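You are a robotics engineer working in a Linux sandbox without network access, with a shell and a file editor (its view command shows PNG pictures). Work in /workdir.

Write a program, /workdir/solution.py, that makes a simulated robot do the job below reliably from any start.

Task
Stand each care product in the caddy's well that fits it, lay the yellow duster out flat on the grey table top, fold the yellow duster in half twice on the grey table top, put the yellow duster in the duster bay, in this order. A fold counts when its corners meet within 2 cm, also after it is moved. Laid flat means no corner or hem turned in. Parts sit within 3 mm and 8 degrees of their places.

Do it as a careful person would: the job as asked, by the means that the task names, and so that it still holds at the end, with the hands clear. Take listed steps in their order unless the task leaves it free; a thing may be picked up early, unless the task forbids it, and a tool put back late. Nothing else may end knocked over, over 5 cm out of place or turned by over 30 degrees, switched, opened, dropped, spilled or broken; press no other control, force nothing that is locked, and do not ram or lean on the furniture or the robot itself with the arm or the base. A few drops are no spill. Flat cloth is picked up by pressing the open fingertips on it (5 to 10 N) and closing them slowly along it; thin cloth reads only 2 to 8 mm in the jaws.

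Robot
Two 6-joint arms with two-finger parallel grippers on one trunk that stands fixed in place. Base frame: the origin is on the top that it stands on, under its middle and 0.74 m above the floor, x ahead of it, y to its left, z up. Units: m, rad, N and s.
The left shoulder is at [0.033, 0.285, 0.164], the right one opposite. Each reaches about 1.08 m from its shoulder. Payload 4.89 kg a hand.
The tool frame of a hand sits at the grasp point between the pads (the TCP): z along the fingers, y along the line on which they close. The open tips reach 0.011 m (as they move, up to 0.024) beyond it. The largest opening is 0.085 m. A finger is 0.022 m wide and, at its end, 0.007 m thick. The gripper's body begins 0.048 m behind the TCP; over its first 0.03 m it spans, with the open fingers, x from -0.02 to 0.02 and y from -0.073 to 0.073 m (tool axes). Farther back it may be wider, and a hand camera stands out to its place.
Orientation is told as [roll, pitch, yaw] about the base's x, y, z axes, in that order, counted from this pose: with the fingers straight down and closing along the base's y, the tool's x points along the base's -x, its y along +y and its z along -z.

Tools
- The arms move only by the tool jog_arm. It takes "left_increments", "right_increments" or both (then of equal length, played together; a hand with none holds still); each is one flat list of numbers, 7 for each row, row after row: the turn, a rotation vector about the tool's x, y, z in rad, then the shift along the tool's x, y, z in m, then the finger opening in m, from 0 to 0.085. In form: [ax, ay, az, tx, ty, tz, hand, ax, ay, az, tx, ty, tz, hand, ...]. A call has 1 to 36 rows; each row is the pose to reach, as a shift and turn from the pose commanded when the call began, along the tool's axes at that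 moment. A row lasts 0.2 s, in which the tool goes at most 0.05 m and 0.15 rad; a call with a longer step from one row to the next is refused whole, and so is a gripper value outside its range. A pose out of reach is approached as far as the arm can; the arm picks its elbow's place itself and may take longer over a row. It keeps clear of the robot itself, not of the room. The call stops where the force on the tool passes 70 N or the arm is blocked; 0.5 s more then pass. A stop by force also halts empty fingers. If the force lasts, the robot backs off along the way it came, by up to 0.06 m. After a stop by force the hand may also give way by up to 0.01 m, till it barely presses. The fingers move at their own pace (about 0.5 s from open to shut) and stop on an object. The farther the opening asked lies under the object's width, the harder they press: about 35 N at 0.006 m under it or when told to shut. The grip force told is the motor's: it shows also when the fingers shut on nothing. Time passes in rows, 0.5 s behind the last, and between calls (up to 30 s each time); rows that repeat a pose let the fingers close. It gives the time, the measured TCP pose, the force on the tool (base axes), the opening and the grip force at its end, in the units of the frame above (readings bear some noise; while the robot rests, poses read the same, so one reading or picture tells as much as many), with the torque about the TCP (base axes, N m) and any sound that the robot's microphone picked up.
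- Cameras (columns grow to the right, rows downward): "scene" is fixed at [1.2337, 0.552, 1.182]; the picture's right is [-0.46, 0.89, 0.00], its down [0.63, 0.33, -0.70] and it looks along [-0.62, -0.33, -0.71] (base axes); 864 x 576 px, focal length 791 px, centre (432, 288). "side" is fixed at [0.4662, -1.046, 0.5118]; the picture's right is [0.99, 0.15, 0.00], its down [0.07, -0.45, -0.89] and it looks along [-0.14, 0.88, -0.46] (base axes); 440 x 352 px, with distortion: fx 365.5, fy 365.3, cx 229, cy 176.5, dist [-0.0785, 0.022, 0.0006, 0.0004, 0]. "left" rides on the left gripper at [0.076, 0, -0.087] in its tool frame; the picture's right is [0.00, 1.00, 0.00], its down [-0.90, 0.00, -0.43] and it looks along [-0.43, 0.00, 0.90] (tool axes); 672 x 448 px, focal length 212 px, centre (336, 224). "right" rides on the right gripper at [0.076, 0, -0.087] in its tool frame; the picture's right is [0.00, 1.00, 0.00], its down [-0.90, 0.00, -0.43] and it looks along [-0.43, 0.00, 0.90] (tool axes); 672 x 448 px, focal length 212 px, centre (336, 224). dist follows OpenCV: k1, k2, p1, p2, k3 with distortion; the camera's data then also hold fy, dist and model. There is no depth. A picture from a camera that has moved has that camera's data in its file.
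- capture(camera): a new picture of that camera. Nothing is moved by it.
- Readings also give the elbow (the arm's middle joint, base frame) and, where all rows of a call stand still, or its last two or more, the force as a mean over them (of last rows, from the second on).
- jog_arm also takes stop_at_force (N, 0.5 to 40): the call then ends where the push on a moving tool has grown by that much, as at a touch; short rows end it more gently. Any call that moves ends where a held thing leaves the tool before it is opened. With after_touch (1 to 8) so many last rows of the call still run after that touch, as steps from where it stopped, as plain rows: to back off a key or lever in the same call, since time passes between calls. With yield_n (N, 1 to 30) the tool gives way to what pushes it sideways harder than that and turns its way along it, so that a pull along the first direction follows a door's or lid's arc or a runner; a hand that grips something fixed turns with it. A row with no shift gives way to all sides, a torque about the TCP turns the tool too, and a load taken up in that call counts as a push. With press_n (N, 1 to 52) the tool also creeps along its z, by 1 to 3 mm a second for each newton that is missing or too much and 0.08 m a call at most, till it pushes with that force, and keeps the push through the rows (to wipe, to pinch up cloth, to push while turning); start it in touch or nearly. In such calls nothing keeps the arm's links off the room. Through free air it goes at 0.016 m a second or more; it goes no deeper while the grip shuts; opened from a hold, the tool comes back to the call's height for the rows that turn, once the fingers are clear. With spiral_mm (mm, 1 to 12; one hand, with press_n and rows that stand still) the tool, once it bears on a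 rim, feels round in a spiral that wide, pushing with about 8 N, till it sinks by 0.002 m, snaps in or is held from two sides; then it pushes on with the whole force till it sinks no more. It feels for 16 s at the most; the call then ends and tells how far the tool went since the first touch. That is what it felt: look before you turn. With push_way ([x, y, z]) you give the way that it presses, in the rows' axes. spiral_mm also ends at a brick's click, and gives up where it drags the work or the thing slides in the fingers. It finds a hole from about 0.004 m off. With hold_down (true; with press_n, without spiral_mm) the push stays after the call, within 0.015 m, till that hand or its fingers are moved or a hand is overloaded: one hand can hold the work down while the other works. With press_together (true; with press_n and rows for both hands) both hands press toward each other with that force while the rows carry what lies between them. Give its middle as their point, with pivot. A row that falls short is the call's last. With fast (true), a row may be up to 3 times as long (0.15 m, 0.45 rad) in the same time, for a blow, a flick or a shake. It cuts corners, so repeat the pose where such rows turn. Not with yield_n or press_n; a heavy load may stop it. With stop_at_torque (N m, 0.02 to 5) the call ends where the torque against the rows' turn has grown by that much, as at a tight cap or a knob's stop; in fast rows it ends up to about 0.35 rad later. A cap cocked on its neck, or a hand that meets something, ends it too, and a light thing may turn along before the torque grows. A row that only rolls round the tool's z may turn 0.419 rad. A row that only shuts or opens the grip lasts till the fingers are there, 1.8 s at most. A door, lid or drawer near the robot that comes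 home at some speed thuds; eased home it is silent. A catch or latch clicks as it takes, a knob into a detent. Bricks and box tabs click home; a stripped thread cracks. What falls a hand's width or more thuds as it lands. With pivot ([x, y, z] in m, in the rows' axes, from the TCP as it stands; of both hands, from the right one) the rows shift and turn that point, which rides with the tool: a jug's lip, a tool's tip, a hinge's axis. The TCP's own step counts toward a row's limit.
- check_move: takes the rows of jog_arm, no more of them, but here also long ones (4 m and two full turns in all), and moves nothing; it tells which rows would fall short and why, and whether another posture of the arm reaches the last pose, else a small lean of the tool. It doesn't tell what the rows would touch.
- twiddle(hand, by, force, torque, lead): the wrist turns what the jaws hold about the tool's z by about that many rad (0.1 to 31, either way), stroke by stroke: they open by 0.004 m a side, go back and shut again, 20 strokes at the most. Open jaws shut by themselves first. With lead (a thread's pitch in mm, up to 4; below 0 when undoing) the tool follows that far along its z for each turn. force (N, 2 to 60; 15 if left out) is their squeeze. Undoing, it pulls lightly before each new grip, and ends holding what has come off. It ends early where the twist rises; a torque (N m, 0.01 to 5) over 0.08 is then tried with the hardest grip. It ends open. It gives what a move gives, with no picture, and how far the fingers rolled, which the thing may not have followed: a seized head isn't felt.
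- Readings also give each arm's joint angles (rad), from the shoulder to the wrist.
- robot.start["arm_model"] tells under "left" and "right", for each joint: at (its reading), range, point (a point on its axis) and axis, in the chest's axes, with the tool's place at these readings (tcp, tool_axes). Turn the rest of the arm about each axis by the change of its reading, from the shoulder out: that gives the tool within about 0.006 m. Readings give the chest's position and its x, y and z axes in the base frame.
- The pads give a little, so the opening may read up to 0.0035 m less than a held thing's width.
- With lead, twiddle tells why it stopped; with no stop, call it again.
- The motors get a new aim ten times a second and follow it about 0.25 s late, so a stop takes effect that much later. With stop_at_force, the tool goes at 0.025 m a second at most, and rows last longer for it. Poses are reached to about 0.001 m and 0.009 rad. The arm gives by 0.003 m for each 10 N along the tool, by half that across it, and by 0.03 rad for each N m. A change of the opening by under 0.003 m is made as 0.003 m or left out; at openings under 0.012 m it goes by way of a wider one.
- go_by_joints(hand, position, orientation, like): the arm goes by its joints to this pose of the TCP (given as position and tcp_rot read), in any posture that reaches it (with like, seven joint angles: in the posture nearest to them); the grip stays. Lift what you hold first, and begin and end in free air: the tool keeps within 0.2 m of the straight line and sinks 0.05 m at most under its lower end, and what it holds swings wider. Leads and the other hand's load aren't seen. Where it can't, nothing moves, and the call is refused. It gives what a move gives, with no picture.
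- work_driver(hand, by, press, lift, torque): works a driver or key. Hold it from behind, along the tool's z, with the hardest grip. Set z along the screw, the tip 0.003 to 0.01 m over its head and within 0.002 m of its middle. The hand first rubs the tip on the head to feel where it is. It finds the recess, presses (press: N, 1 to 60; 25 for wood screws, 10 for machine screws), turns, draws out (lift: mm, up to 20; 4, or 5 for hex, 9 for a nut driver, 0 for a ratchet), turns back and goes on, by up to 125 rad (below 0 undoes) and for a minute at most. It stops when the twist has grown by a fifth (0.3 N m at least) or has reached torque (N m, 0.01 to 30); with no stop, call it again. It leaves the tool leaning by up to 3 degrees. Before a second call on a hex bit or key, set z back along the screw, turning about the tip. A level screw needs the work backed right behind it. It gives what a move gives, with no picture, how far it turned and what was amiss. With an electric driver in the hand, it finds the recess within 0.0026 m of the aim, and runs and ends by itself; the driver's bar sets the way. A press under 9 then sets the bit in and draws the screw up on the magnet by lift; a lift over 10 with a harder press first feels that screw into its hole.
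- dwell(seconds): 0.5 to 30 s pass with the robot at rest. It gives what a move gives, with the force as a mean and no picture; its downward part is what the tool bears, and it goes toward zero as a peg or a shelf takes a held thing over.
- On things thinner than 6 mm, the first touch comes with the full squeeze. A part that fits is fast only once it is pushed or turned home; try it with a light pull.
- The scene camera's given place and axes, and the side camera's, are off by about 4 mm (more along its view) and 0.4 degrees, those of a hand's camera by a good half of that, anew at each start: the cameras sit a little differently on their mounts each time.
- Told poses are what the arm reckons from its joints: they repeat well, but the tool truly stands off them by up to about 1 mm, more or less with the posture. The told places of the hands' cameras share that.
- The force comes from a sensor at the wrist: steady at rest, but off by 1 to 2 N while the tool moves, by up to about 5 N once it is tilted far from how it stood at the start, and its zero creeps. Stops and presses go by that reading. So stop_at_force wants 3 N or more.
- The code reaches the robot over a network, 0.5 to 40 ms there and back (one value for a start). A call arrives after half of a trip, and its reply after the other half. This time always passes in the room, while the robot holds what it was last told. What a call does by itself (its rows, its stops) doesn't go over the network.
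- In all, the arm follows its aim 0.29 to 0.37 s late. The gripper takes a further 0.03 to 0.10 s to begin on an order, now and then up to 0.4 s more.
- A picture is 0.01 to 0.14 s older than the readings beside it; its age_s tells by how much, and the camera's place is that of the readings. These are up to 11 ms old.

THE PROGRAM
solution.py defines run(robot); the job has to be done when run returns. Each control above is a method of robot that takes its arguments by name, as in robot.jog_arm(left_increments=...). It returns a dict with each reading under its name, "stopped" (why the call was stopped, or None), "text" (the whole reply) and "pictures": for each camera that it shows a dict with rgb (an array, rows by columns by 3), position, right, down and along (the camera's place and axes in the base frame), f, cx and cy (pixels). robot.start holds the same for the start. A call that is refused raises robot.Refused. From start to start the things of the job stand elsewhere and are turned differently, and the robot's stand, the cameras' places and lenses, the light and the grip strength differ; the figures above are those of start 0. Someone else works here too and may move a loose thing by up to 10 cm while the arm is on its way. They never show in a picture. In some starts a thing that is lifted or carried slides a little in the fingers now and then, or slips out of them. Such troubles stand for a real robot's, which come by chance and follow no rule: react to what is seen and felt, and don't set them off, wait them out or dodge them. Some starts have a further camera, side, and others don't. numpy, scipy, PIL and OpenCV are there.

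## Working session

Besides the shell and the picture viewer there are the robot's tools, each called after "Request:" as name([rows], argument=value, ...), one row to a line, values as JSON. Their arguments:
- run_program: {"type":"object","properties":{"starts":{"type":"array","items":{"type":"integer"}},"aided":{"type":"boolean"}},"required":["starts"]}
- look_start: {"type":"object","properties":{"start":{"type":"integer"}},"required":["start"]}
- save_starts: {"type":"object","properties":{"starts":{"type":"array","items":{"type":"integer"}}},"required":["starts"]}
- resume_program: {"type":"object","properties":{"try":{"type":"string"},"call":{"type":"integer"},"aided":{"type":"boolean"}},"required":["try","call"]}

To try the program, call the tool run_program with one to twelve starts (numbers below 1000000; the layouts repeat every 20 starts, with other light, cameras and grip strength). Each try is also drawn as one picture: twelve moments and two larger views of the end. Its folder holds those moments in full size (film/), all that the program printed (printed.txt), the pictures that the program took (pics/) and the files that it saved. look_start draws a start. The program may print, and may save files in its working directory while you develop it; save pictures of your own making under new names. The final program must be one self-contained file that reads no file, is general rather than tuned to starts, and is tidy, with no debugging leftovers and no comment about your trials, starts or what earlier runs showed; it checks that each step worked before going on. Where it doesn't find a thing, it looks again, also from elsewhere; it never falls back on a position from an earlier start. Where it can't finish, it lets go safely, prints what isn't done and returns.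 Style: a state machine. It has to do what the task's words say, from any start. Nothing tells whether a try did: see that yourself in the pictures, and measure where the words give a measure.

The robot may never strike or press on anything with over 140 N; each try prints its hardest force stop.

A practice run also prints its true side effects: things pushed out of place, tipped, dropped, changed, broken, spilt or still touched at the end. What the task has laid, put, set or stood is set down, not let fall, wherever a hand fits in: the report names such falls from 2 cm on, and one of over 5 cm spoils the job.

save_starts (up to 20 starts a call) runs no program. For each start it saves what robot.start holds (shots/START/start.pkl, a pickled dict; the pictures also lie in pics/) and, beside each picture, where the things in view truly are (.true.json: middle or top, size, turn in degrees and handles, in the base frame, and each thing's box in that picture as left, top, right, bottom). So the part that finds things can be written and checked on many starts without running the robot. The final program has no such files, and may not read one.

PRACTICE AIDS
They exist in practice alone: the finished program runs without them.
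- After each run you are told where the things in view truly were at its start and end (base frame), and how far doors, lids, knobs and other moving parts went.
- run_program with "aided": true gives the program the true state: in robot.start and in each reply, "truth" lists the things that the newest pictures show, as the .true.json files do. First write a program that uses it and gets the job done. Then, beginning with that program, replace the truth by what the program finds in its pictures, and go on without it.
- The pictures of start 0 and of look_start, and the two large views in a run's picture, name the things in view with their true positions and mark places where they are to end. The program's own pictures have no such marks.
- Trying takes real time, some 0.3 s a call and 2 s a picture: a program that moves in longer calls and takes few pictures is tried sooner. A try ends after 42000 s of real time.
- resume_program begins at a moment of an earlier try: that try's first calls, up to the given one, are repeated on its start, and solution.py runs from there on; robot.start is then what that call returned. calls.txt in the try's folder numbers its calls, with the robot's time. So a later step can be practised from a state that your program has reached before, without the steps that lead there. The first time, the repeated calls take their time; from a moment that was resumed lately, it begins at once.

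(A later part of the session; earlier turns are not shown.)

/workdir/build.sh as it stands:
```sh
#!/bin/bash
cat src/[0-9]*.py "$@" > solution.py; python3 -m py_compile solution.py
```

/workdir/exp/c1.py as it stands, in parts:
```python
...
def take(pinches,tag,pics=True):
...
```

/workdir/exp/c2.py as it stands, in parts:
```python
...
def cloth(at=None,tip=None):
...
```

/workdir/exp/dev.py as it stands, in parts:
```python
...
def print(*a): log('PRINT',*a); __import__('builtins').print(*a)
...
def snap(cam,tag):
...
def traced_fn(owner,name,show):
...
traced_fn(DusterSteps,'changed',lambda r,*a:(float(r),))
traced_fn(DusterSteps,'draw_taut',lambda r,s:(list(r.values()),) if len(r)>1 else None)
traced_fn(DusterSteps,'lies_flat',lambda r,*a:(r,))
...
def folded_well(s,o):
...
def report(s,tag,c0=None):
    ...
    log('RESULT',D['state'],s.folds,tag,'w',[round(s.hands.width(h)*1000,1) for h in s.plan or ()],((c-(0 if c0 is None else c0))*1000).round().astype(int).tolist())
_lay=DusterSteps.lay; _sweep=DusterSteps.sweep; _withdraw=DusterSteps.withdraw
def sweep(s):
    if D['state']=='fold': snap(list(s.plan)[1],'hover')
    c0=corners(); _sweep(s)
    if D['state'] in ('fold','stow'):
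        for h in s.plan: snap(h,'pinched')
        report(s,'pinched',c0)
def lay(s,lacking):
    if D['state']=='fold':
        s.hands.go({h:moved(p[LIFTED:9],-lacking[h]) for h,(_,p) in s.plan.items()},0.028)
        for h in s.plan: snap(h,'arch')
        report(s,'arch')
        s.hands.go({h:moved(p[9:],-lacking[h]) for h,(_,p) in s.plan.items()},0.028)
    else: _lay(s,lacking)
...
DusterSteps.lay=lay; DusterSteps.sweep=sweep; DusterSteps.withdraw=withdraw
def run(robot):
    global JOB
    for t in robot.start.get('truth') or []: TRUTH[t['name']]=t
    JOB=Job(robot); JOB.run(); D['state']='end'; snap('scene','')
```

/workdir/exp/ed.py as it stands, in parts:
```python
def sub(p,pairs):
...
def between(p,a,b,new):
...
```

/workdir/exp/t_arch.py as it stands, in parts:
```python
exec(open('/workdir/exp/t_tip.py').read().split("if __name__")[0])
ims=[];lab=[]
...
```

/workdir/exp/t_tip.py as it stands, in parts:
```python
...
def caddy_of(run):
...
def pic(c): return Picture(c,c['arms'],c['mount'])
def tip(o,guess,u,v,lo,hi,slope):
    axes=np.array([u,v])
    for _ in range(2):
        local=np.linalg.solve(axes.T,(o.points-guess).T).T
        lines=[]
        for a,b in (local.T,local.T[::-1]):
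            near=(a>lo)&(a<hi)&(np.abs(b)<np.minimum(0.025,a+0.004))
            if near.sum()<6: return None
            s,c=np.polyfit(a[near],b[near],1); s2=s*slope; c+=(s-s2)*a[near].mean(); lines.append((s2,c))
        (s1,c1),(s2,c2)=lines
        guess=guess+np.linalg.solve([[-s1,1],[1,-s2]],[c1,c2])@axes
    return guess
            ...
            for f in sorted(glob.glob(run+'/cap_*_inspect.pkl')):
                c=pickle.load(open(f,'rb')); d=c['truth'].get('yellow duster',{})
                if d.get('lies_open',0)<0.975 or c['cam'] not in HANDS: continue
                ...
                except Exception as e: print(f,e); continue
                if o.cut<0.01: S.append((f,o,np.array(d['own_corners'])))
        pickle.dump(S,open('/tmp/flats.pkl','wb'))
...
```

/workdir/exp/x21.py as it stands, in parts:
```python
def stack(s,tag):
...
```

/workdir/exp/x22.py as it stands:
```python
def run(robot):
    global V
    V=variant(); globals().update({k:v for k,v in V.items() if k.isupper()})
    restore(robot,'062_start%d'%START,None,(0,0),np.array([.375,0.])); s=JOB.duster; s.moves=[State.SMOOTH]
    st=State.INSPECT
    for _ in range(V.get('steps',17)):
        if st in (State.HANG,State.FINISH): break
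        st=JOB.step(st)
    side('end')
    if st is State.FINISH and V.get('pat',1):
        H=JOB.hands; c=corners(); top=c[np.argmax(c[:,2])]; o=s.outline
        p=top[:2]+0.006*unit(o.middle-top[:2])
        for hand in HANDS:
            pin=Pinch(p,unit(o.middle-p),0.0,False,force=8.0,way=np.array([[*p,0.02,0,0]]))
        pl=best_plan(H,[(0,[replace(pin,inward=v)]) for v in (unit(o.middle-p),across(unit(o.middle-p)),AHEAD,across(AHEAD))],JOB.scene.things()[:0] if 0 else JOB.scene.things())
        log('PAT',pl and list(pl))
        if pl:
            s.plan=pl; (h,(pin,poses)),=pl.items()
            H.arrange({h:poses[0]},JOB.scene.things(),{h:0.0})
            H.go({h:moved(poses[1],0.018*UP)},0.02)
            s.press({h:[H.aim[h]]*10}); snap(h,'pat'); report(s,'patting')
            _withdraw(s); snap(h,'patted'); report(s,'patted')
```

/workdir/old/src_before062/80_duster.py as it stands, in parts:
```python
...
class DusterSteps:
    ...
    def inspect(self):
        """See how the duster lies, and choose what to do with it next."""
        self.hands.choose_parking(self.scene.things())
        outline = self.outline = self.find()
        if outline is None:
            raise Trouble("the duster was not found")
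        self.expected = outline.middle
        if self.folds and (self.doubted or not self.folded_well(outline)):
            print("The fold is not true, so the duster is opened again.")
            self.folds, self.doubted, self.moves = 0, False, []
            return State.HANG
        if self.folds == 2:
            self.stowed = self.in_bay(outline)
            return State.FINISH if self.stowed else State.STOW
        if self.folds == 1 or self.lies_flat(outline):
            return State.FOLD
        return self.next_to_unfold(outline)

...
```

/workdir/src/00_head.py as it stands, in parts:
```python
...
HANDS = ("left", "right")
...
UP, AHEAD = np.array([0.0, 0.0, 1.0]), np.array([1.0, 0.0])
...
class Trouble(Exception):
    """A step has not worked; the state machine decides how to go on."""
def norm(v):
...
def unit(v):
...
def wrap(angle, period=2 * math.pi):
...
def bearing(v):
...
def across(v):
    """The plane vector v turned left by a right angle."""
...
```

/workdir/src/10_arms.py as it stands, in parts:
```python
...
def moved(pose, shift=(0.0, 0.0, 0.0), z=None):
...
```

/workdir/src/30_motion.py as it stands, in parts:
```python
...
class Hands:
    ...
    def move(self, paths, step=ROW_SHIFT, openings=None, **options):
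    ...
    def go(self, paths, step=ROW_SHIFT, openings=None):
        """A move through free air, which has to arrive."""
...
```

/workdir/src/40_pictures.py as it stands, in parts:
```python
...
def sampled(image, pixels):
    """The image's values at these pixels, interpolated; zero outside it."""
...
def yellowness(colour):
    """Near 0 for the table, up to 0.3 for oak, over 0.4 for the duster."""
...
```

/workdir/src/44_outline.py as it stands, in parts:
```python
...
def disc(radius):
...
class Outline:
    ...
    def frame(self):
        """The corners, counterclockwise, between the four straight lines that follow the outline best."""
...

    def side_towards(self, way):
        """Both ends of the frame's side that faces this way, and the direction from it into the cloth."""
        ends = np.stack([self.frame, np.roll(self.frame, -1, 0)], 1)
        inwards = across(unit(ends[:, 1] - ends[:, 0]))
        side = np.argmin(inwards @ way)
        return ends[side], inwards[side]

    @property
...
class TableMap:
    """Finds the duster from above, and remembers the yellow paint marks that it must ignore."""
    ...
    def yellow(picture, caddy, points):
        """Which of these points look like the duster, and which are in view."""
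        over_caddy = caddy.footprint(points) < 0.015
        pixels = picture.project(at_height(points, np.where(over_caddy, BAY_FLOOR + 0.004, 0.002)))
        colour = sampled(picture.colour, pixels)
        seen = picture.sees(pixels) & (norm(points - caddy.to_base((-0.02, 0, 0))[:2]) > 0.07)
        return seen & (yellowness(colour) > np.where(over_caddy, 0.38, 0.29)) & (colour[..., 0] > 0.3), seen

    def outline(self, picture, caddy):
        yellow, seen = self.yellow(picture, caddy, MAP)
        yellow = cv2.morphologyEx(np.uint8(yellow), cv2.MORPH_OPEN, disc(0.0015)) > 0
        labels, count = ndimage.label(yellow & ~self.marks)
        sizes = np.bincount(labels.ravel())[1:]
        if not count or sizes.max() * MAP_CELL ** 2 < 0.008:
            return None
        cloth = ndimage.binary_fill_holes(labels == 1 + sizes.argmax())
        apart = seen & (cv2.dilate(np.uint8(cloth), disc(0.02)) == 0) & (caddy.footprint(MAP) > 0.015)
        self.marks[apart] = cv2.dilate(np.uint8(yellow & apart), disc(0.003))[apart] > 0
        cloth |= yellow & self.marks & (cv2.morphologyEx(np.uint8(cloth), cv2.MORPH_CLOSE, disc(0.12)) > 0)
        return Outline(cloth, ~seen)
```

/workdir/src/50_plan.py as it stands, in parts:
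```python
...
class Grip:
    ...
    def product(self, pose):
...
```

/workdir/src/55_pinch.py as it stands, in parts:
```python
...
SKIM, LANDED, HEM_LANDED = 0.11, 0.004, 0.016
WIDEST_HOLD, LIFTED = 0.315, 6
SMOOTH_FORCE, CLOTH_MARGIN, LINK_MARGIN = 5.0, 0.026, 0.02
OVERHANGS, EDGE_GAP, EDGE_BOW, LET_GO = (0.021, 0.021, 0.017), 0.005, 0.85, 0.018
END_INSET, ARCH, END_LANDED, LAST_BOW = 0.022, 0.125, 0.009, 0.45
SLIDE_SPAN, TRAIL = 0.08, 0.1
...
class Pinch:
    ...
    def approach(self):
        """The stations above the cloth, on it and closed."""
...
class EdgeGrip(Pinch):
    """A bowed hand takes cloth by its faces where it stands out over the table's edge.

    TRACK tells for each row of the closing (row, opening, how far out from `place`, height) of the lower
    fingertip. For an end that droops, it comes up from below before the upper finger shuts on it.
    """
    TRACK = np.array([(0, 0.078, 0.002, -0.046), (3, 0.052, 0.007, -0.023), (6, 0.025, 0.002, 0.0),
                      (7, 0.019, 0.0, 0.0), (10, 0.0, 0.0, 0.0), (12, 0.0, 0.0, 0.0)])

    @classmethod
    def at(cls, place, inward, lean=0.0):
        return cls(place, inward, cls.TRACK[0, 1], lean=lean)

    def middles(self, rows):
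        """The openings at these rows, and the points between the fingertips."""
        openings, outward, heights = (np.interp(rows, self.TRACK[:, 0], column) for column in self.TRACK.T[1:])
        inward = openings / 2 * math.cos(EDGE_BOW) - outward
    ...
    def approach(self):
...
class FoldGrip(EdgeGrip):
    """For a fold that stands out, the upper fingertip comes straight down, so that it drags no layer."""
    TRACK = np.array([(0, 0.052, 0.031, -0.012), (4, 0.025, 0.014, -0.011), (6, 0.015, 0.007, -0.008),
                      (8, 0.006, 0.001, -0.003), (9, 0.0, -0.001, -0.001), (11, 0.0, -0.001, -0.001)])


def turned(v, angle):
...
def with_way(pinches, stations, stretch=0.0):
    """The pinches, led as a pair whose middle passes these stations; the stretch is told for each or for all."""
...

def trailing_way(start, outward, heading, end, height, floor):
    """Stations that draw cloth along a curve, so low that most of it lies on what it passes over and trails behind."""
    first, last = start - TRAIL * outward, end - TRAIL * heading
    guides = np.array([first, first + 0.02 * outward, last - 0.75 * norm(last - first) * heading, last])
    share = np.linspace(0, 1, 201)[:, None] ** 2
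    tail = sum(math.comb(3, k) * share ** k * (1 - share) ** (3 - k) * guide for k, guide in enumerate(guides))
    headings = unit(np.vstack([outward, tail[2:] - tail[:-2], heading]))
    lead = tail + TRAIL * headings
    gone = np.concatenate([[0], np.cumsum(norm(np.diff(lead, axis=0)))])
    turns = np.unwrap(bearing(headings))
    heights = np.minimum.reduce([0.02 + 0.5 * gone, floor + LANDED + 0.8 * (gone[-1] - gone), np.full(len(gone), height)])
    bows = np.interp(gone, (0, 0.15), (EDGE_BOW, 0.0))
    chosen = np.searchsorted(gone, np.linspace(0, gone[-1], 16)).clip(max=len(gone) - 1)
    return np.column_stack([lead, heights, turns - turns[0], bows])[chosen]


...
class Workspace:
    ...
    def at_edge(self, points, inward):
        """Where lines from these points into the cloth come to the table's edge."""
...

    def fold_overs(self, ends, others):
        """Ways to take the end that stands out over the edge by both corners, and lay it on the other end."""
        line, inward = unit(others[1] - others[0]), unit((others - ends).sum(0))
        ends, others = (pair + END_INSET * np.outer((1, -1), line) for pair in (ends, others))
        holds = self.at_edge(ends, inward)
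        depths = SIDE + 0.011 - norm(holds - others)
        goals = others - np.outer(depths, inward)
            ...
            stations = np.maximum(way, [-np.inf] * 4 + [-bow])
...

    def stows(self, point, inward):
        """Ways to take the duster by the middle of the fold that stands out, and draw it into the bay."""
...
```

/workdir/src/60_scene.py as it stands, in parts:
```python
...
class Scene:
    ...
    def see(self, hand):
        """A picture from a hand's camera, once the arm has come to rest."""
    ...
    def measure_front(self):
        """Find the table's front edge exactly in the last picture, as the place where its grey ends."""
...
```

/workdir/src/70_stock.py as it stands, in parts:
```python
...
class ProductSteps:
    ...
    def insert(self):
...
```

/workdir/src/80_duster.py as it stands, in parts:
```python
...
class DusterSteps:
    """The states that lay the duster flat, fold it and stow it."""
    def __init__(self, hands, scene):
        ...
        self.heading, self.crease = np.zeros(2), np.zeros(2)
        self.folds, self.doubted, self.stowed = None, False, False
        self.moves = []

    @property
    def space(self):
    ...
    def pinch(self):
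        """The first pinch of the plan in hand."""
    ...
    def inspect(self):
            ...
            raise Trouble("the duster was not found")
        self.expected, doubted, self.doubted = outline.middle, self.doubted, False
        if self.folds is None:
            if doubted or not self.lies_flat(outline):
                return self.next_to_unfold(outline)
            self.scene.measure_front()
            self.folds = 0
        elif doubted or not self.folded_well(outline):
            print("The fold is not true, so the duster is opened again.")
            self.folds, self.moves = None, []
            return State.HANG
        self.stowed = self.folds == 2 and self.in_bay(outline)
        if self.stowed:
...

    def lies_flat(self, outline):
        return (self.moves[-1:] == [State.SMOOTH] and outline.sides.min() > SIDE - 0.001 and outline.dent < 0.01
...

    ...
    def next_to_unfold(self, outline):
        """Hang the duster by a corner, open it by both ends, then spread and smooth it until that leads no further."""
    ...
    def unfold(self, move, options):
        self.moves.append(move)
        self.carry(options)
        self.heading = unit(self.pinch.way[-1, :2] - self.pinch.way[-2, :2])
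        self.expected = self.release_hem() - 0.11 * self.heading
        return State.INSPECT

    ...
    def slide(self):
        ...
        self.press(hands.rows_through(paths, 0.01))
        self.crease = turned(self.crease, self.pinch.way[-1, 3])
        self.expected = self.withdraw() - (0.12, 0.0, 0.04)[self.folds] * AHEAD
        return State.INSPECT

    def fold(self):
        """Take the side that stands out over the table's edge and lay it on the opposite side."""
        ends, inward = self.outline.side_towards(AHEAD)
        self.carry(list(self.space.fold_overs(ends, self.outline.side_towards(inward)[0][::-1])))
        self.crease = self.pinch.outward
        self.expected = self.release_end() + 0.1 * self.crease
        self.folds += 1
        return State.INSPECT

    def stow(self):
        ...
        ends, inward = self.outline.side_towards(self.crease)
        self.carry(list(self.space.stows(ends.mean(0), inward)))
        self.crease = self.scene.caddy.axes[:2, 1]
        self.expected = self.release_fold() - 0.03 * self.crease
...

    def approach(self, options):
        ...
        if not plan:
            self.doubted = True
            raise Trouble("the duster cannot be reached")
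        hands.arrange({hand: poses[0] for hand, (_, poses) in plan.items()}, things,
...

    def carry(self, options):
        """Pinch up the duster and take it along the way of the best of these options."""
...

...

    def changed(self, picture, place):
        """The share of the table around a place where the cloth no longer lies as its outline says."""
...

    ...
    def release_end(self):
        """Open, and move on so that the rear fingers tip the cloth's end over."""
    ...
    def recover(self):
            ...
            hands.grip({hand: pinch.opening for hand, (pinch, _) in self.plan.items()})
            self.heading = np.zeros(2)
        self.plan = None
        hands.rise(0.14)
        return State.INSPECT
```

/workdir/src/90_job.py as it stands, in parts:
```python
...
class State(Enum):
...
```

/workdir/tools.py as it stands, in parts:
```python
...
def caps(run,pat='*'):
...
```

View /workdir/v/g.png

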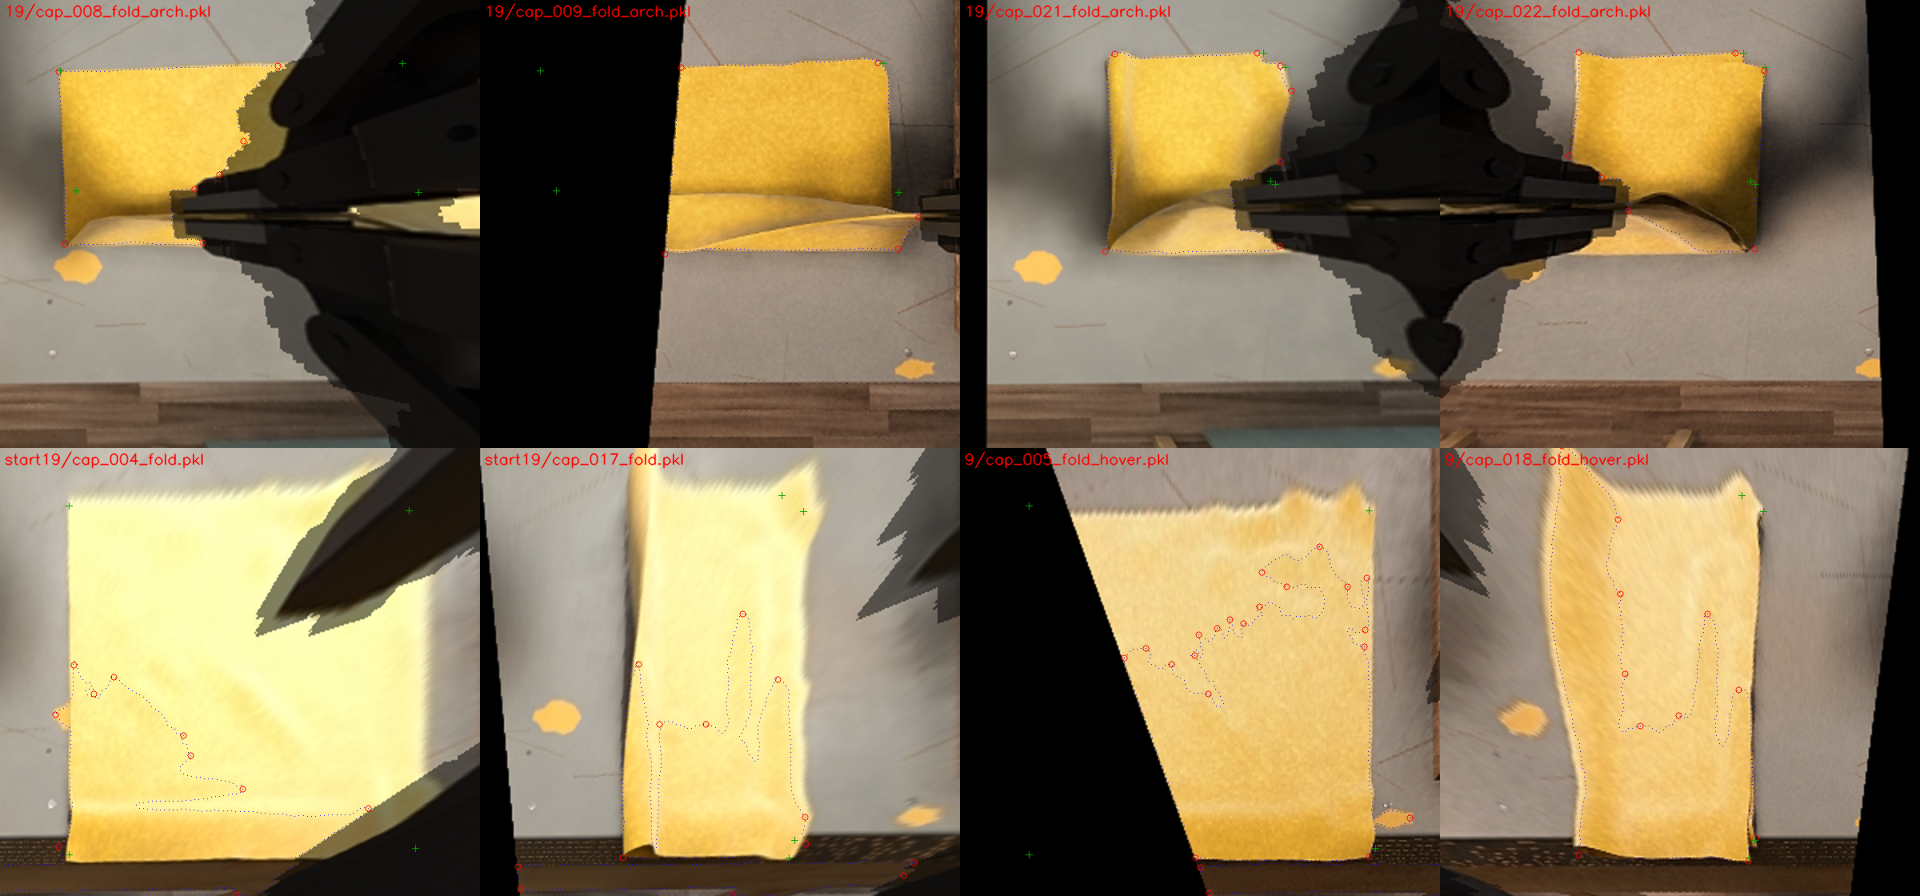

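```bash
cd /workdir && cp -r src old/src_edge && python3 - <<'E'
import sys; sys.path.insert(0,'exp')
from ed import *
sub('src/44_outline.py',[('''    def side_towards(self, way):
        """Both ends of the frame's side that faces this way, and the direction from it into the cloth."""
        ends = np.stack([self.frame, np.roll(self.frame, -1, 0)], 1)
        inwards = across(unit(ends[:, 1] - ends[:, 0]))
        side = np.argmin(inwards @ way)
        return ends[side], inwards[side]
''','''    def frame_towards(self, way):
        """The frame's corners, beginning with the side that faces this way."""
        inwards = across(unit(np.roll(self.frame, -1, 0) - self.frame))
        return np.roll(self.frame, -np.argmin(inwards @ way), 0)

    def side_towards(self, way):
        """Both ends of the frame's side that faces this way, and the direction from it into the cloth."""
        ends = self.frame_towards(way)[:2]
        return ends, across(unit(ends[1] - ends[0]))

    def tip(self, frame, index):
        """The cloth's corner near that of a frame, placed by the edges close to it."""
        tip = frame[index]
        edges = unit(frame[[index - 1, (index + 1) % 4]] - tip)
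        for reach in (0.06, 0.03):
            local = ((self.points - tip) @ np.linalg.inv(edges)).T
            offsets = [aside[(np.abs(along / reach - 0.6) < 0.4) & (np.abs(aside) < 0.025)]
                       for aside, along in (local, local[::-1])]
            if min(map(len, offsets)) > 5:
                tip = tip + [np.median(offset) for offset in offsets] @ edges
        return tip

    def tips_towards(self, way):
        """The cloth's corners, beginning with the side that faces this way."""
        return np.array([self.tip(self.frame_towards(way), index) for index in range(4)])
'''),
('''        return seen & (yellowness(colour) > np.where(over_caddy, 0.38, 0.29)) & (colour[..., 0] > 0.3), seen
''','''        glaring = sampled(np.asarray(picture.shot["rgb"], np.uint8), pixels)[..., 0] > 250
        least = np.where(over_caddy, 0.38, np.where(glaring, 0.15, 0.29))
        return seen & (yellowness(colour) > least) & (colour[..., 0] > 0.3), seen
''')])
sub('src/55_pinch.py',[('WIDEST_HOLD, LIFTED = 0.315, 6','WIDEST_HOLD, LIFTED, ARCHED = 0.315, 6, 9'),
('''    TRACK = np.array([(0, 0.078, 0.002, -0.046), (3, 0.052, 0.007, -0.023), (6, 0.025, 0.002, 0.0),
                      (7, 0.019, 0.0, 0.0), (10, 0.0, 0.0, 0.0), (12, 0.0, 0.0, 0.0)])
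''','''    TRACK = np.array([(0, 0.078, 0.002, -0.046), (3, 0.052, 0.007, -0.023), (6, 0.021, 0.007, -0.007),
                      (8, 0.021, 0.007, -0.007), (11, 0.0, 0.0, 0.001), (13, 0.0, 0.0, 0.001)])
'''),
('''    TRACK = np.array([(0, 0.052, 0.031, -0.012), (4, 0.025, 0.014, -0.011), (6, 0.015, 0.007, -0.008),
                      (8, 0.006, 0.001, -0.003), (9, 0.0, -0.001, -0.001), (11, 0.0, -0.001, -0.001)])
''','''    TRACK = np.array([(0, 0.052, 0.031, -0.012), (7, 0.025, 0.014, -0.009), (10, 0.015, 0.007, -0.005),
                      (13, 0.006, 0.001, 0.0), (15, 0.0, -0.001, 0.002), (17, 0.0, -0.001, 0.002)])
'''),
('''def trailing_way(''','''def inset(corners):
    return corners + END_INSET * np.outer((1, -1), unit(corners[1] - corners[0]))


def landings(holds, corners, lengths):
    """Where fingertips that took cloth of these lengths at `holds` come down, to lay its end on the far corners."""
    back = holds - inset(corners)
    return inset(corners) + np.outer(lengths + 0.004 - norm(back), unit(back.sum(0)))


def trailing_way('''),
])
between('src/55_pinch.py','    def fold_overs(','    def stows(','''    def fold_overs(self, ends, others, lengths, folds):
        """Ways to take the end that stands out over the edge by both corners, and lay it on the other end."""
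        inward = unit((others - ends).sum(0))
        holds = self.at_edge(inset(ends), inward)
        goals = landings(holds, others, lengths)
        start, end = holds.mean(0), goals.mean(0)
        turn = wrap(bearing(goals[1] - goals[0]) - bearing(holds[1] - holds[0]))
        shares = np.array([0.04, 0.12, 0.25, 0.37, 0.5, 0.63, 0.75, 0.88, 1.0])
        way = np.column_stack([start + np.outer(shares, end - start), END_LANDED[folds] + ARCH * np.sin(math.pi * shares),
                               turn * shares, np.interp(shares, (0.04, 0.5, 0.88), (EDGE_BOW, 0.0, -LAST_BOW))])
        for bow, apart, both in itertools.product((0.0, 0.15, 0.3, LAST_BOW), (0.1, 0.22, 0.34), np.arange(-2, 3) * 0.12):
            grips = [EdgeGrip.at(hold, inward, side * apart + both) for hold, side in zip(holds, (1, -1))]
            stations = np.maximum(way, [-np.inf] * 4 + [-bow])
            yield 6 * apart + 5 * abs(both) + 8 * (LAST_BOW - bow), with_way(grips, stations)

''')
sub('src/55_pinch.py',[('0.022, 0.125, 0.009, 0.45','0.022, 0.125, (0.009, 0.012), 0.45')])
p='src/80_duster.py'
sub(p,[('''        self.folds, self.doubted, self.stowed = None, False, False
        self.moves = []
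''','''        self.folds, self.stowed = None, False
        self.moves, self.lengths = [], np.zeros(2)
'''),
('''        self.expected, doubted, self.doubted = outline.middle, self.doubted, False
        if self.folds is None:
            if doubted or not self.lies_flat(outline):
                return self.next_to_unfold(outline)
            self.scene.measure_front()
            self.folds = 0
        elif doubted or not self.folded_well(outline):
            print("The fold is not true, so the duster is opened again.")
            self.folds, self.moves = None, []
            return State.HANG
''','''        self.expected = outline.middle
        if self.folds is None:
            if not self.lies_flat(outline):
                return self.next_to_unfold(outline)
            self.scene.measure_front()
            self.begin_stage(0)
        elif len(self.moves) > 4 or not self.folded_well(outline):
            print("The duster does not lie true, so it is opened again.")
            self.begin_stage(None)
            return State.HANG
'''),
('''    def lies_flat(self''','''    def begin_stage(self, folds):
        """Go on with the duster crumpled (None), flat (0) or folded so many times."""
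        self.folds, self.moves, self.lengths = folds, [], np.zeros(2)

    def lies_flat(self'''),
('''        self.moves.append(move)
        self.carry(options)
''','''        self.moves.append(move)
        self.take(options, LIFTED)
        self.lay(LIFTED, self.draw_taut())
'''),
('''        self.crease = turned(self.crease, self.pinch.way[-1, 3])
''','''        turn = self.pinch.way[-1, 3]
        self.measure_ends(turned(AHEAD, -turn))
        self.crease = turned(self.crease, turn)
        self.moves.append(State.SLIDE)
'''),
('''        ends, inward = self.outline.side_towards(AHEAD)
        self.carry(list(self.space.fold_overs(ends, self.outline.side_towards(inward)[0][::-1])))
        self.crease = self.pinch.outward
        self.expected = self.release_end() + 0.1 * self.crease
        self.folds += 1
        return State.INSPECT
''','''        tips = self.measure_ends(AHEAD)
        self.take(list(self.space.fold_overs(tips[:2], tips[:1:-1], self.lengths, self.folds)), ARCHED)
        self.lay(ARCHED, self.aim_fold(tips))
        self.crease = self.pinch.outward
        self.expected = self.release_end() + 0.1 * self.crease
        self.begin_stage(self.folds + 1)
        return State.INSPECT

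    def measure_ends(self, way):
        """The corners from the side that faces this way on. The lengths to fold look shorter once an end droops."""
        tips = self.outline.tips_towards(way)
        self.lengths = np.maximum(self.lengths, norm(tips[:2] - tips[:1:-1]))
        return tips

    def aim_fold(self, tips):
        """Look where the far corners lie now; gives each hand's shift that lays the held corners on them."""
        corners = tips[:1:-1].copy()
        for side, hand in enumerate(self.plan):
            outline = self.map.outline(self.scene.see(hand), self.scene.caddy)
            corners[side] = outline.tip(tips, 3 - side) if outline else corners[side]
        holds, planned = np.swapaxes([(pinch.place, pinch.way[-1, :2]) for pinch, _ in self.plan.values()], 0, 1)
        shifts, line = landings(holds, corners, self.lengths) - planned, unit(planned[1] - planned[0])
        weights = 0.5 + 0.5 * self.folds * (line @ self.crease) * np.array([1, -1])
        shifts += np.outer(weights @ shifts @ line - shifts @ line, line)
        return dict(zip(self.plan, np.clip(shifts, (-0.012, -0.02), (0.035, 0.02))))
'''),
('''        self.carry(list(self.space.stows(ends.mean(0), inward)))
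''','''        self.take(list(self.space.stows(ends.mean(0), inward)), LIFTED)
        self.lay(LIFTED, {})
'''),
('''            self.doubted = True
''',''),
('''            self.heading = np.zeros(2)
        self.plan = None
''','''            self.heading = np.zeros(2)
        self.plan = None
        self.moves.append(State.RECOVER_DUSTER)
'''),
])
between(p,'    def carry(','    def changed(','''    def take(self, options, lifted):
        """Pinch up the duster for the best of these options, and lift it along the first part of the way."""
        self.approach(options)
        self.sweep()
        self.check_hold("the duster was not pinched")
        self.hands.go({hand: poses[3:lifted] for hand, (_, poses) in self.plan.items()}, 0.04)
        self.check_hold("the duster has slipped")

    def draw_taut(self):
        """Part the hands as far as planned or until the cloth is taut; gives each hand's shift from the plan."""
        hands, plan = self.hands, self.plan
        if len(plan) == 2:
            now, then = (plan["left"][1][index, :3] - plan["right"][1][index, :3] for index in (LIFTED - 1, LIFTED))
            half = np.array([1, -1])[:, None] * (then - now) / 2
            goals = {hand: moved(hands.aim[hand], shift) for hand, shift in zip(HANDS, half)}
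            if norm(then - now) > 0.002 and hands.move(goals, 0.003, stop_at_force=4):
                return {hand: (hands.aim[hand] - goals[hand])[:3] - 0.003 * unit(shift)
                        for hand, shift in zip(HANDS, half)}
        return {}

    def lay(self, lifted, shifts):
        """Take the duster along the rest of the way, with each hand shifted as told."""
        self.hands.go({hand: moved(poses[lifted:], shifts.get(hand, (0, 0)))
                       for hand, (_, poses) in self.plan.items()}, 0.028)
        self.check_hold("the duster has slipped")

    def check_hold(self, complaint):
        if not all(map(self.holds, self.plan)):
            raise Trouble(complaint)

''')
between('exp/dev.py','_lay=DusterSteps.lay','def run(robot)','''_lay=DusterSteps.lay; _sweep=DusterSteps.sweep; _withdraw=DusterSteps.withdraw
traced_fn(DusterSteps,'aim_fold',lambda r,s,t:('shifts',[v*1000 for v in r.values()],'lengths',s.lengths*1000,'tips',(t*1000).round(),'true',(corners()*1000).round()))
traced_fn(None,'landings',lambda r,h,c,l:('holds',(h*1000).round(),'corners',(c*1000).round(),'->',(r*1000).round()))
def sweep(s):
    c0=corners(); _sweep(s)
    if D['state'] in ('fold','stow'):
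        snap(list(s.plan)[-1],'pinched'); report(s,'pinched',c0)
def lay(s,*a):
    _lay(s,*a)
    if D['state'] in ('fold','stow'):
        snap(list(s.plan)[-1],'laid'); report(s,'laid')
DusterSteps.lay=lay; DusterSteps.sweep=sweep
''')
sub('exp/dev.py',[("(list(r.values()),) if len(r)>1","(list(r.values()),) if len(r)>0")])
E
grep -n "def moved" -A10 src/10_arms.py; grep -n "doubted\|carry(" src/*.py exp/mock2.py exp/t_ways.py; cat exp/mock2.py; cat exp/t_ways.py
```

```text
17:def moved(pose, shift=(0.0, 0.0, 0.0), z=None):
18-    pose = np.array(pose, float)
19-    pose[..., :len(shift)] += shift
20-    if z is not None:
21-        pose[..., 2] = z
22-    return pose
23-
24-
25-def tool_axes(pose):
26-    pose = np.asarray(pose, float)
27-    turn = Rotation.from_euler("ZYX", pose.reshape(-1, 6)[:, 3:]).as_matrix()
src/70_stock.py:176:    def carry(self):
exec(open('/workdir/exp/mock.py').read().split("for c in cs:")[0])
rb.pic=cs[-1]; TRUTH.update(cs[-1]['truth']); DusterSteps.changed=lambda *a:0; Scene.measure_front=lambda s:0; du.moves=[State.SMOOTH]; sc.table[1,0]=.6
if 'true_gap' in globals(): true_gap=lambda f:0
for m,size in (((.38,0),(.326,.326)),((.457,0),(.326,.326)),((.38,0),(.165,.326)),((.457,-.01),(.326,.165)),((.38,0),(.17,.165)),((.532,.02),(.17,.165)),(sc.caddy.to_base((*BAY_MIDDLE,0))[:2],(.165,.165))):
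    DusterSteps.find=lambda s:rect(m,size); st=JOB.step(State.INSPECT); print(st,st is not State.FINISH and JOB.step(st),du.folds,du.crease,du.expected)
import glob,pickle,json,numpy as np,time,math,sys
exec(compile(''.join(open(f).read() for f in sorted(glob.glob('/workdir/src/[0-9]*.py'))),'src','exec'),globals())
class R: pass
def rect(m,size): return Outline((np.abs(MAP-m)<np.array(size)/2).all(-1),np.zeros(MAP_SHAPE,bool))
class Got(Exception): pass
def approach(s,options):
    t=time.process_time(); p=best_plan(s.hands,options,s.scene.things()); raise Got(p,time.process_time()-t)
DusterSteps.approach=approach
def show(f):
    try: f()
    except Got as g:
        p,t=g.args
        if not p: return 'NONE(%.0fs)'%t,None
        q=[x for x,_ in p.values()]; w=np.mean([x.way[-1] for x in q],0)
        return '%s[%s|%.2f,%.2f t%.1f b%.1f]%s'%(''.join(h[0] for h in p),','.join('%.2g'%x.lean for x in q),w[0],w[1],w[3],w[4],'(%.0fs)'%t if t>2 else ''),p
for k in map(int,sys.argv[1:]) if sys.argv[1:] else range(20):
    r=R(); r.start=pickle.load(open(f'/workdir/shots/{k}/start.pkl','rb')); H=Hands(r)
    T={t['name']:t for f in glob.glob(f'/workdir/shots/{k}/**/*.true.json',recursive=True) for t in json.load(open(f))['things']}
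    top=np.array(T['grey table top']['top'][:2]) if 'grey table top' in T else np.array(T['oak caddy']['centre'][:2])-(.135,.33)
    sc=Scene(H); sc.table=np.array([top-TABLE_SIZE/2,top+TABLE_SIZE/2]); sc.caddy=Caddy(at_height(top+(0.03,0.33),0.),0.); sc.seated=list(KINDS); H.choose_parking(sc.things())
    d=DusterSteps(H,sc); m=d.space.middle; out=[]; x,y=np.eye(2)
    for h in (x,-x) if len(sys.argv)==2 else ():
        d.outline=rect(m,(.326,.326)); d.heading=h; d.moves=[]; out.append('S'+show(d.spread)[0])
        d.moves=[State.SPREAD]; out.append('M'+show(d.smooth)[0])
    F=sc.table[1,0]; d.folds=0; d.outline=rect(m,(.326,.326)); t,p=show(d.slide); out.append('SL'+t); Y=lambda p:np.mean([q.way[-1,1] for q,_ in p.values()])
    if p: y0=Y(p); d.outline=rect((F+.02-.163,y0),(.326,.326)); t,p=show(d.fold); out.append('F1'+t)
    if p: d.folds=1; d.crease=x; d.outline=rect((F+.02-.326+.082,y0),(.165,.326)); t,p=show(d.slide); out.append('SL'+t)
    if p: y0=Y(p); d.outline=rect((F+.02-.163,y0),(.326,.165)); t,p=show(d.fold); out.append('F2'+t)
    if p: d.folds=2; d.outline=rect((F+.02-.326+.085,y0),(.17,.165)); t,p=show(d.slide); out.append('SL'+t)
    if p: d.outline=rect((F+.017-.085,Y(p)),(.17,.165)); t,p=show(d.stow); out.append('ST'+t)
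    print(k,m.round(2),' '.join(out),flush=True)
```

```bash
cd /workdir && python3 - <<'E'
import sys; sys.path.insert(0,'exp')
from ed import *
sub('src/44_outline.py',[('''    def outline(self, picture, caddy):
''','''    def outline(self, picture, caddy, learn=True):
'''),('''        self.marks[apart] = cv2.dilate(np.uint8(yellow & apart), disc(0.003))[apart] > 0
''','''        if learn:
            self.marks[apart] = cv2.dilate(np.uint8(yellow & apart), disc(0.003))[apart] > 0
''')])
sub('src/80_duster.py',[('self.map.outline(self.scene.see(hand), self.scene.caddy)','self.map.outline(self.scene.see(hand), self.scene.caddy, learn=False)')])
s=open('exp/x22.py').read(); open('exp/x22.py','w').write(s[:s.index("    if st is State.FINISH and V.get('pat'")])
E
cat > exp/t_arch2.py <<'E'
exec(open('/workdir/exp/t_tip.py').read().split("def tip(o")[0])
run='runs/081_start19'; cad=caddy_of(run); C={int(c['file'].split('cap_')[1][:3]):c for c in tools.caps(run)}
O=lambda n:TableMap().outline(pic(C[n]),cad); T=lambda n:(np.array(C[n]['truth']['yellow duster']['own_corners'])*1000).round().tolist()
for pre,way,post,arch in ((1,AHEAD,3,(8,9)),(14,np.array([0,1.]),16,(21,22))):
    t=O(pre).tips_towards(way); print('pre',(t*1000).round().tolist(),norm(t[:2]-t[:1:-1]),T(pre))
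    t=O(post).tips_towards(AHEAD); print('post',(t*1000).round().tolist(),norm(t[:2]-t[:1:-1]),T(post))
    print('arch',[(O(n).tip(t,3-i)*1000).round().tolist() for i,n in enumerate(arch)],T(arch[0]))
class S: pass
for n,post,place in ((4,3,(.6055,-.14)),(5,3,(.6055,.14)),(17,16,(.6055,-.07)),(18,16,(.6055,.05)),(30,29,(.6055,.02))):
    s=S(); s.map=TableMap(); s.scene=S(); s.scene.caddy=cad; s.scene.table=np.array([[0,0],[.6005,.6]]); s.outline=O(post); print(n,DusterSteps.changed(s,pic(C[n]),np.array(place)))
E
PYTHONPATH=$PYTHONPATH:/workdir python3 exp/t_arch2.py; ./build.sh exp/dev.py exp/res.py exp/x22.py; PYTHONPATH=$PYTHONPATH:/workdir python3 exp/mock2.py 2>&1 | tail -20
```

```text
pre [[569.0, -192.0], [570.0, 135.0], [248.0, 139.0], [241.0, -184.0]] [0.32810577 0.32194508] [[239.0, -183.0, 1.0], [252.0, 136.0, 1.0], [569.0, 136.0, 1.0], [566.0, -192.0, 7.0]]
post [[620.0, -163.0], [616.0, 164.0], [294.0, 161.0], [296.0, -163.0]] [0.32397879 0.32170585] [[294.0, -161.0, 1.0], [298.0, 158.0, 1.0], [615.0, 164.0, -8.0], [621.0, -161.0, -4.0]]
arch [[306.0, -170.0], [295.0, 157.0]] [[306.0, -169.0, 1.0], [299.0, 152.0, 1.0], [420.0, 167.0, 139.0], [418.0, -154.0, 156.0]]
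pre [[458.0, 165.0], [298.0, 167.0], [290.0, -164.0], [456.0, -168.0]] [0.33279762 0.33130454] [[306.0, -169.0, 1.0], [297.0, 153.0, 1.0], [302.0, 169.0, 4.0], [285.0, -154.0, 1.0]]
post [[626.0, -91.0], [625.0, 68.0], [293.0, 70.0], [292.0, -91.0]] [0.33420472 0.33144771] [[284.0, 57.0, 1.0], [607.0, 69.0, -3.0], [624.0, 64.0, 1.0], [299.0, 78.0, 1.0]]
arch [[291.0, -87.0], [295.0, 76.0]] [[289.0, 59.0, 1.0], [412.0, 70.0, 131.0], [409.0, 66.0, 148.0], [303.0, 79.0, 1.0]]
4 0.0
5 0.020833333333333332
17 0.0
18 0.02142857142857143
30 0.08661417322834646
State.SLIDE State.INSPECT 0 [0. 0.] [ 4.61000000e-01 -6.24500451e-17]
State.FOLD State.INSPECT 1 [ 1. -0.] [0.37000561 0.00428352]
State.SLIDE State.INSPECT 1 [ 6.123234e-17 -1.000000e+00] [ 0.4585 -0.015 ]
State.FOLD State.INSPECT 2 [ 1. -0.] [ 0.37364716 -0.00975   ]
State.SLIDE State.INSPECT 2 [1. 0.] [0.532 0.02 ]
State.STOW State.INSPECT 2 [0. 1.] [0.43363694 0.47927058]
State.FINISH False 2 [0. 1.] [0.44175 0.42975]
```

```bash
cd /workdir && echo "a=1" > exp/queue.txt && ./build.sh exp/dev.py exp/res.py exp/x22.py
```

```text
(no output)
```

Request:
resume_program(try="062_start19", call=172, aided=true)

```text
start 19: the program ran to its end; ended at 447 s after 66 calls; force stops 0; side effects: none; picture: runs/082_start19/film.png
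truly, at the start (base frame, m): oak oil bottle middle [0.39, -0.302, 0.053], turned -90.0 degrees; touch-up paint pot middle [0.503, -0.133, 0.03], turned -31.0 degrees; wax brush middle [0.332, -0.246, 0.053], turned 77.0 degrees; scratch pen middle [0.276, -0.241, 0.038], turned 125.0 degrees; beeswax tin middle [0.123, -0.178, 0.022], turned 69.0 degrees; glue bottle middle [0.195, -0.288, 0.044], turned 85.0 degrees; wax filler stick middle [0.469, -0.42, 0.03], turned -134.0 degrees; yellow duster middle [0.408, -0.003, 0.016], its own corners [[0.422, -0.109, 0.001], [0.369, 0.0, 0.001], [0.432, 0.117, 0.001], [0.494, -0.067, 0.001]], 32% lying open; grey table top top [0.25, 0.0, 0.0], turned 90.0 degrees; duster bay top [0.442, 0.33, 0.006], turned 90.0 degrees; oak caddy middle [0.385, 0.33, 0.017], turned 90.0 degrees
truly, at the end (base frame, m): oak oil bottle middle [0.251, 0.249, 0.059], turned -89.0 degrees; touch-up paint pot middle [0.255, 0.408, 0.036], turned -30.0 degrees; wax brush middle [0.242, 0.305, 0.059], turned 18.0 degrees; scratch pen middle [0.242, 0.349, 0.044], turned 6.0 degrees; beeswax tin middle [0.302, 0.33, 0.028], turned 55.0 degrees; glue bottle middle [0.311, 0.256, 0.05], turned 39.0 degrees; wax filler stick middle [0.313, 0.403, 0.036], turned -180.0 degrees; yellow duster middle [0.432, 0.335, 0.01], its own corners [[0.497, 0.254, 0.015], [0.496, 0.245, 0.007], [0.494, 0.243, 0.012], [0.488, 0.241, 0.016]], 26% lying open; grey table top top [0.25, 0.0, 0.0], turned 90.0 degrees; duster bay top [0.442, 0.33, 0.006], turned 90.0 degrees; oak caddy middle [0.385, 0.33, 0.017], turned 90.0 degrees
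```

```bash
cd /workdir && grep -E "RESULT|FOLDED|PRINT|aim_fold|landings|CRASH|changed" runs/082_start19/log.txt | cut -c1-330
```

```text
[322.1 c4]   changed 0.0s 0.0
[332.6 c10] FOLDED? 0 True gap 0 sides [323.0, 318.0, 325.0, 325.0] dent 7 top 0.007 [[294, -161, 1], [298, 158, 1], [615, 165, -8], [620, -161, -4]]
[332.6 c10]   landings 0.0s holds [[606.0, -142.0], [606.0, 143.0]] corners [[296.0, -163.0], [294.0, 161.0]] -> [[318.0, -141.0], [309.0, 139.0]]
[336.8 c12]   changed 0.0s 0.0
[342.6 c15] RESULT fold 0 pinched w [1.5, 1.5] [[0, 0, 0], [0, 0, 0], [-2, -2, 21], [-4, 1, 20]]
[345.6 c18]   landings 0.0s holds [[606.0, -142.0], [606.0, 143.0]] corners [[294.0, -162.0], [293.0, 163.0]] -> [[316.0, -140.0], [306.0, 141.0]]
[345.6 c18]   aim_fold 0.7s shifts [[-2.4954, 1.1902], [-2.538, 1.1888]] lengths [328.5041, 322.0858] tips [[619.0, -164.0], [616.0, 165.0], [294.0, 161.0], [296.0, -163.0]] true [[294.0, -161.0, 1.0], [298.0, 158.0, 1.0], [416.0, 162.0, 134.0], [421.0, -161.0, 142.0]]
[349.5 c20] RESULT fold 0 laid w [1.5, 1.5] [[294, -161, 1], [296, 158, 1], [301, 163, 20], [308, -160, 29]]
[356.4 c24] FOLDED? 1 True gap 10 sides [328.0, 162.0, 330.0, 161.0] dent 4 top 0.01 [[294, -161, 1], [296, 159, 1], [297, 162, 10], [297, -161, 3]]
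[360.2 c26]   changed 0.0s 0.0
[374.0 c31] FOLDED? 1 True gap 7 sides [161.0, 330.0, 162.0, 333.0] dent 5 top 0.008 [[618, -100, -8], [297, -99, 1], [295, -98, 8], [621, -96, -4]]
[374.0 c31]   landings 0.0s holds [[606.0, -78.0], [606.0, 40.0]] corners [[294.0, -103.0], [291.0, 58.0]] -> [[317.0, -81.0], [317.0, 37.0]]
[378.3 c33]   changed 0.0s 0.007
[388.9 c36] RESULT fold 1 pinched w [2.2, 3.0] [[-4, 0, 22], [0, 0, 0], [0, 0, 0], [-4, -1, 21]]
[391.9 c39]   landings 0.0s holds [[606.0, -78.0], [606.0, 40.0]] corners [[293.0, -101.0], [289.0, 60.0]] -> [[314.0, -79.0], [314.0, 38.0]]
[391.9 c39]   aim_fold 0.8s shifts [[-2.9953, 2.8813], [-3.0963, 2.8811]] lengths [331.0469, 335.9484] tips [[625.0, -100.0], [627.0, 63.0], [291.0, 58.0], [294.0, -103.0]] true [[423.0, -103.0, 142.0], [297.0, -99.0, 1.0], [294.0, -98.0, 8.0], [421.0, -99.0, 144.0]]
[395.6 c41] RESULT fold 1 laid w [2.2, 3.0] [[309, -100, 30], [291, -99, 1], [289, -97, 5], [307, -97, 31]]
[402.7 c45] FOLDED? 2 True gap 9 sides [164.0, 169.0, 164.0, 166.0] dent 4 top 0.016 [[295, -100, 9], [292, -98, 1], [290, -97, 6], [288, -96, 8]]
[404.9 c47]   changed 0.0s 0.0
[415.5 c52] FOLDED? 2 True gap 9 sides [166.0, 163.0, 169.0, 166.0] dent 5 top 0.016 [[458, -61, 9], [454, -59, 1], [452, -57, 6], [451, -56, 8]]
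[419.8 c54]   changed 0.0s 0.0583
[426.5 c57] RESULT stow 2 pinched w [1.9] [[5, 5, 1], [-1, -1, 0], [-1, -1, 0], [0, 4, 4]]
[435.4 c60] RESULT stow 2 laid w [2.2] [[496, 253, 15], [495, 241, 7], [493, 239, 12], [488, 238, 17]]
[446.4 c64] FOLDED? 2 True gap 16 sides [165.0, 164.0, 161.0, 163.0] dent 5 top 0.027 [[497, 254, 15], [496, 245, 7], [494, 243, 12], [488, 241, 16]]
```

```bash
cd /workdir && ls runs/082_start19/*.pkl | xargs -n1 basename | tr '\n' ' '; python3 raw.py 3 600 082_19:17,20,21,22,23@130,0,540,330 080_19:25@130,0,540,330; sed -n '/STATE STOW/,$p' runs/082_start19/log.txt | cut -c1-260
```

```text
cap_001_inspect.pkl cap_002_slide.pkl cap_003_inspect.pkl cap_004_fold.pkl cap_005_fold_pinched.pkl cap_006_fold.pkl cap_007_fold.pkl cap_008_fold_laid.pkl cap_009_inspect.pkl cap_010_slide.pkl cap_011_inspect.pkl cap_012_fold.pkl cap_013_fold_pinched.pkl cap_014_fold.pkl cap_015_fold.pkl cap_016_fold_laid.pkl cap_017_inspect.pkl cap_018_slide.pkl cap_019_inspect.pkl cap_020_stow.pkl cap_021_stow_pinched.pkl cap_022_stow_laid.pkl cap_023_inspect.pkl cap_024_inspect_end.pkl cap_025_inspect_end.pkl [415.5 c52] STATE STOW
[415.5 c52]   best_plan 0.1s [[left, [0.6055, 0.0195], [-1.0, 0.0039], -0.35, [0.6217, 0.0278, 0.0249, -1.307, -0.2283, -0.8809], [0.4329, 0.4082, 0.0406, 0.1087, -0.3337, -0.3181]]]
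[419.8 c53]   jog 14   l [0.6926, 0.0279, 0.0789, -1.304, -0.225, -0.879] w 0.0522 F [0.6, -3.2, -2.3] r [0.4985, -0.5027, 0.3964, -0.005, 0.007, 0.012] w 0.0847 F [-0.3, 1.3, 0.3]
[419.8 c54]   cap 20 left stow
[419.8 c54]   changed 0.0s 0.0583
[421.4 c55]   jog 3   l [0.6329, 0.0269, 0.027, -1.302, -0.227, -0.883] w 0.0522 F [1.3, -3.0, -2.2]
[426.5 c56]   jog 18   l [0.6209, 0.0284, 0.027, -1.309, -0.229, -0.887] w 0.0019 F [-0.6, -2.6, 4.2]
[426.5 c57]   cap 21 left stow_pinched
[426.5 c57] RESULT stow 2 pinched w [1.9] [[5, 5, 1], [-1, -1, 0], [-1, -1, 0], [0, 4, 4]]
[428.7 c58]   jog 7   l [0.5873, 0.0974, 0.0808, -0.726, -0.316, -0.487] w 0.0019 F [-0.1, -0.7, -0.3]
[435.4 c59]   jog 30   l [0.4326, 0.4087, 0.0432, 0.115, -0.335, -0.332] w 0.0022 F [-1.8, -2.7, 14.9]
[435.4 c60]   cap 22 left stow_laid
[435.4 c60] RESULT stow 2 laid w [2.2] [[496, 253, 15], [495, 241, 7], [493, 239, 12], [488, 238, 17]]
[443.5 c61]   jog 4   l [0.4327, 0.4098, 0.0455, 0.115, -0.333, -0.335] w 0.02 F [-0.5, 1.1, 1.6]
[444.8 c62]   jog 3   l [0.4043, 0.431, 0.1116, 0.11, -0.333, -0.316] w 0.02 F [-0.7, 0.6, 0.9]
[444.8 c62] STATE INSPECT
[446.4 c63]   jog 4   l [0.4607, 0.3783, 0.2287, 0.0, 0.0, 0.0] w 0.0851 F [0.2, 0.1, -0.1] r [0.4986, -0.5027, 0.3961, -0.005, 0.009, 0.009] w 0.0847 F [-0.1, 0.8, 0.1]
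[446.4 c64]   cap 23 left inspect
[446.4 c64]   find 0.5s area 0.265 cut 0.00 sides [165.0, 164.0, 161.0, 163.0] dent 5 corners [[[0.339, 0.263], 95], [[0.495, 0.236], 88], [[0.524, 0.402], 89], [[0.364, 0.425], 95]] TRUE 0.26 0.027 [[0.497, 0.254, 0.015], [0.496, 0.245, 0.007], [0.494, 0.243,
[446.4 c64] FOLDED? 2 True gap 16 sides [165.0, 164.0, 161.0, 163.0] dent 5 top 0.027 [[497, 254, 15], [496, 245, 7], [494, 243, 12], [488, 241, 16]]
[446.4 c65]   cap 24 scene inspect_end
[446.4 c66]   cap 25 side inspect_end
```

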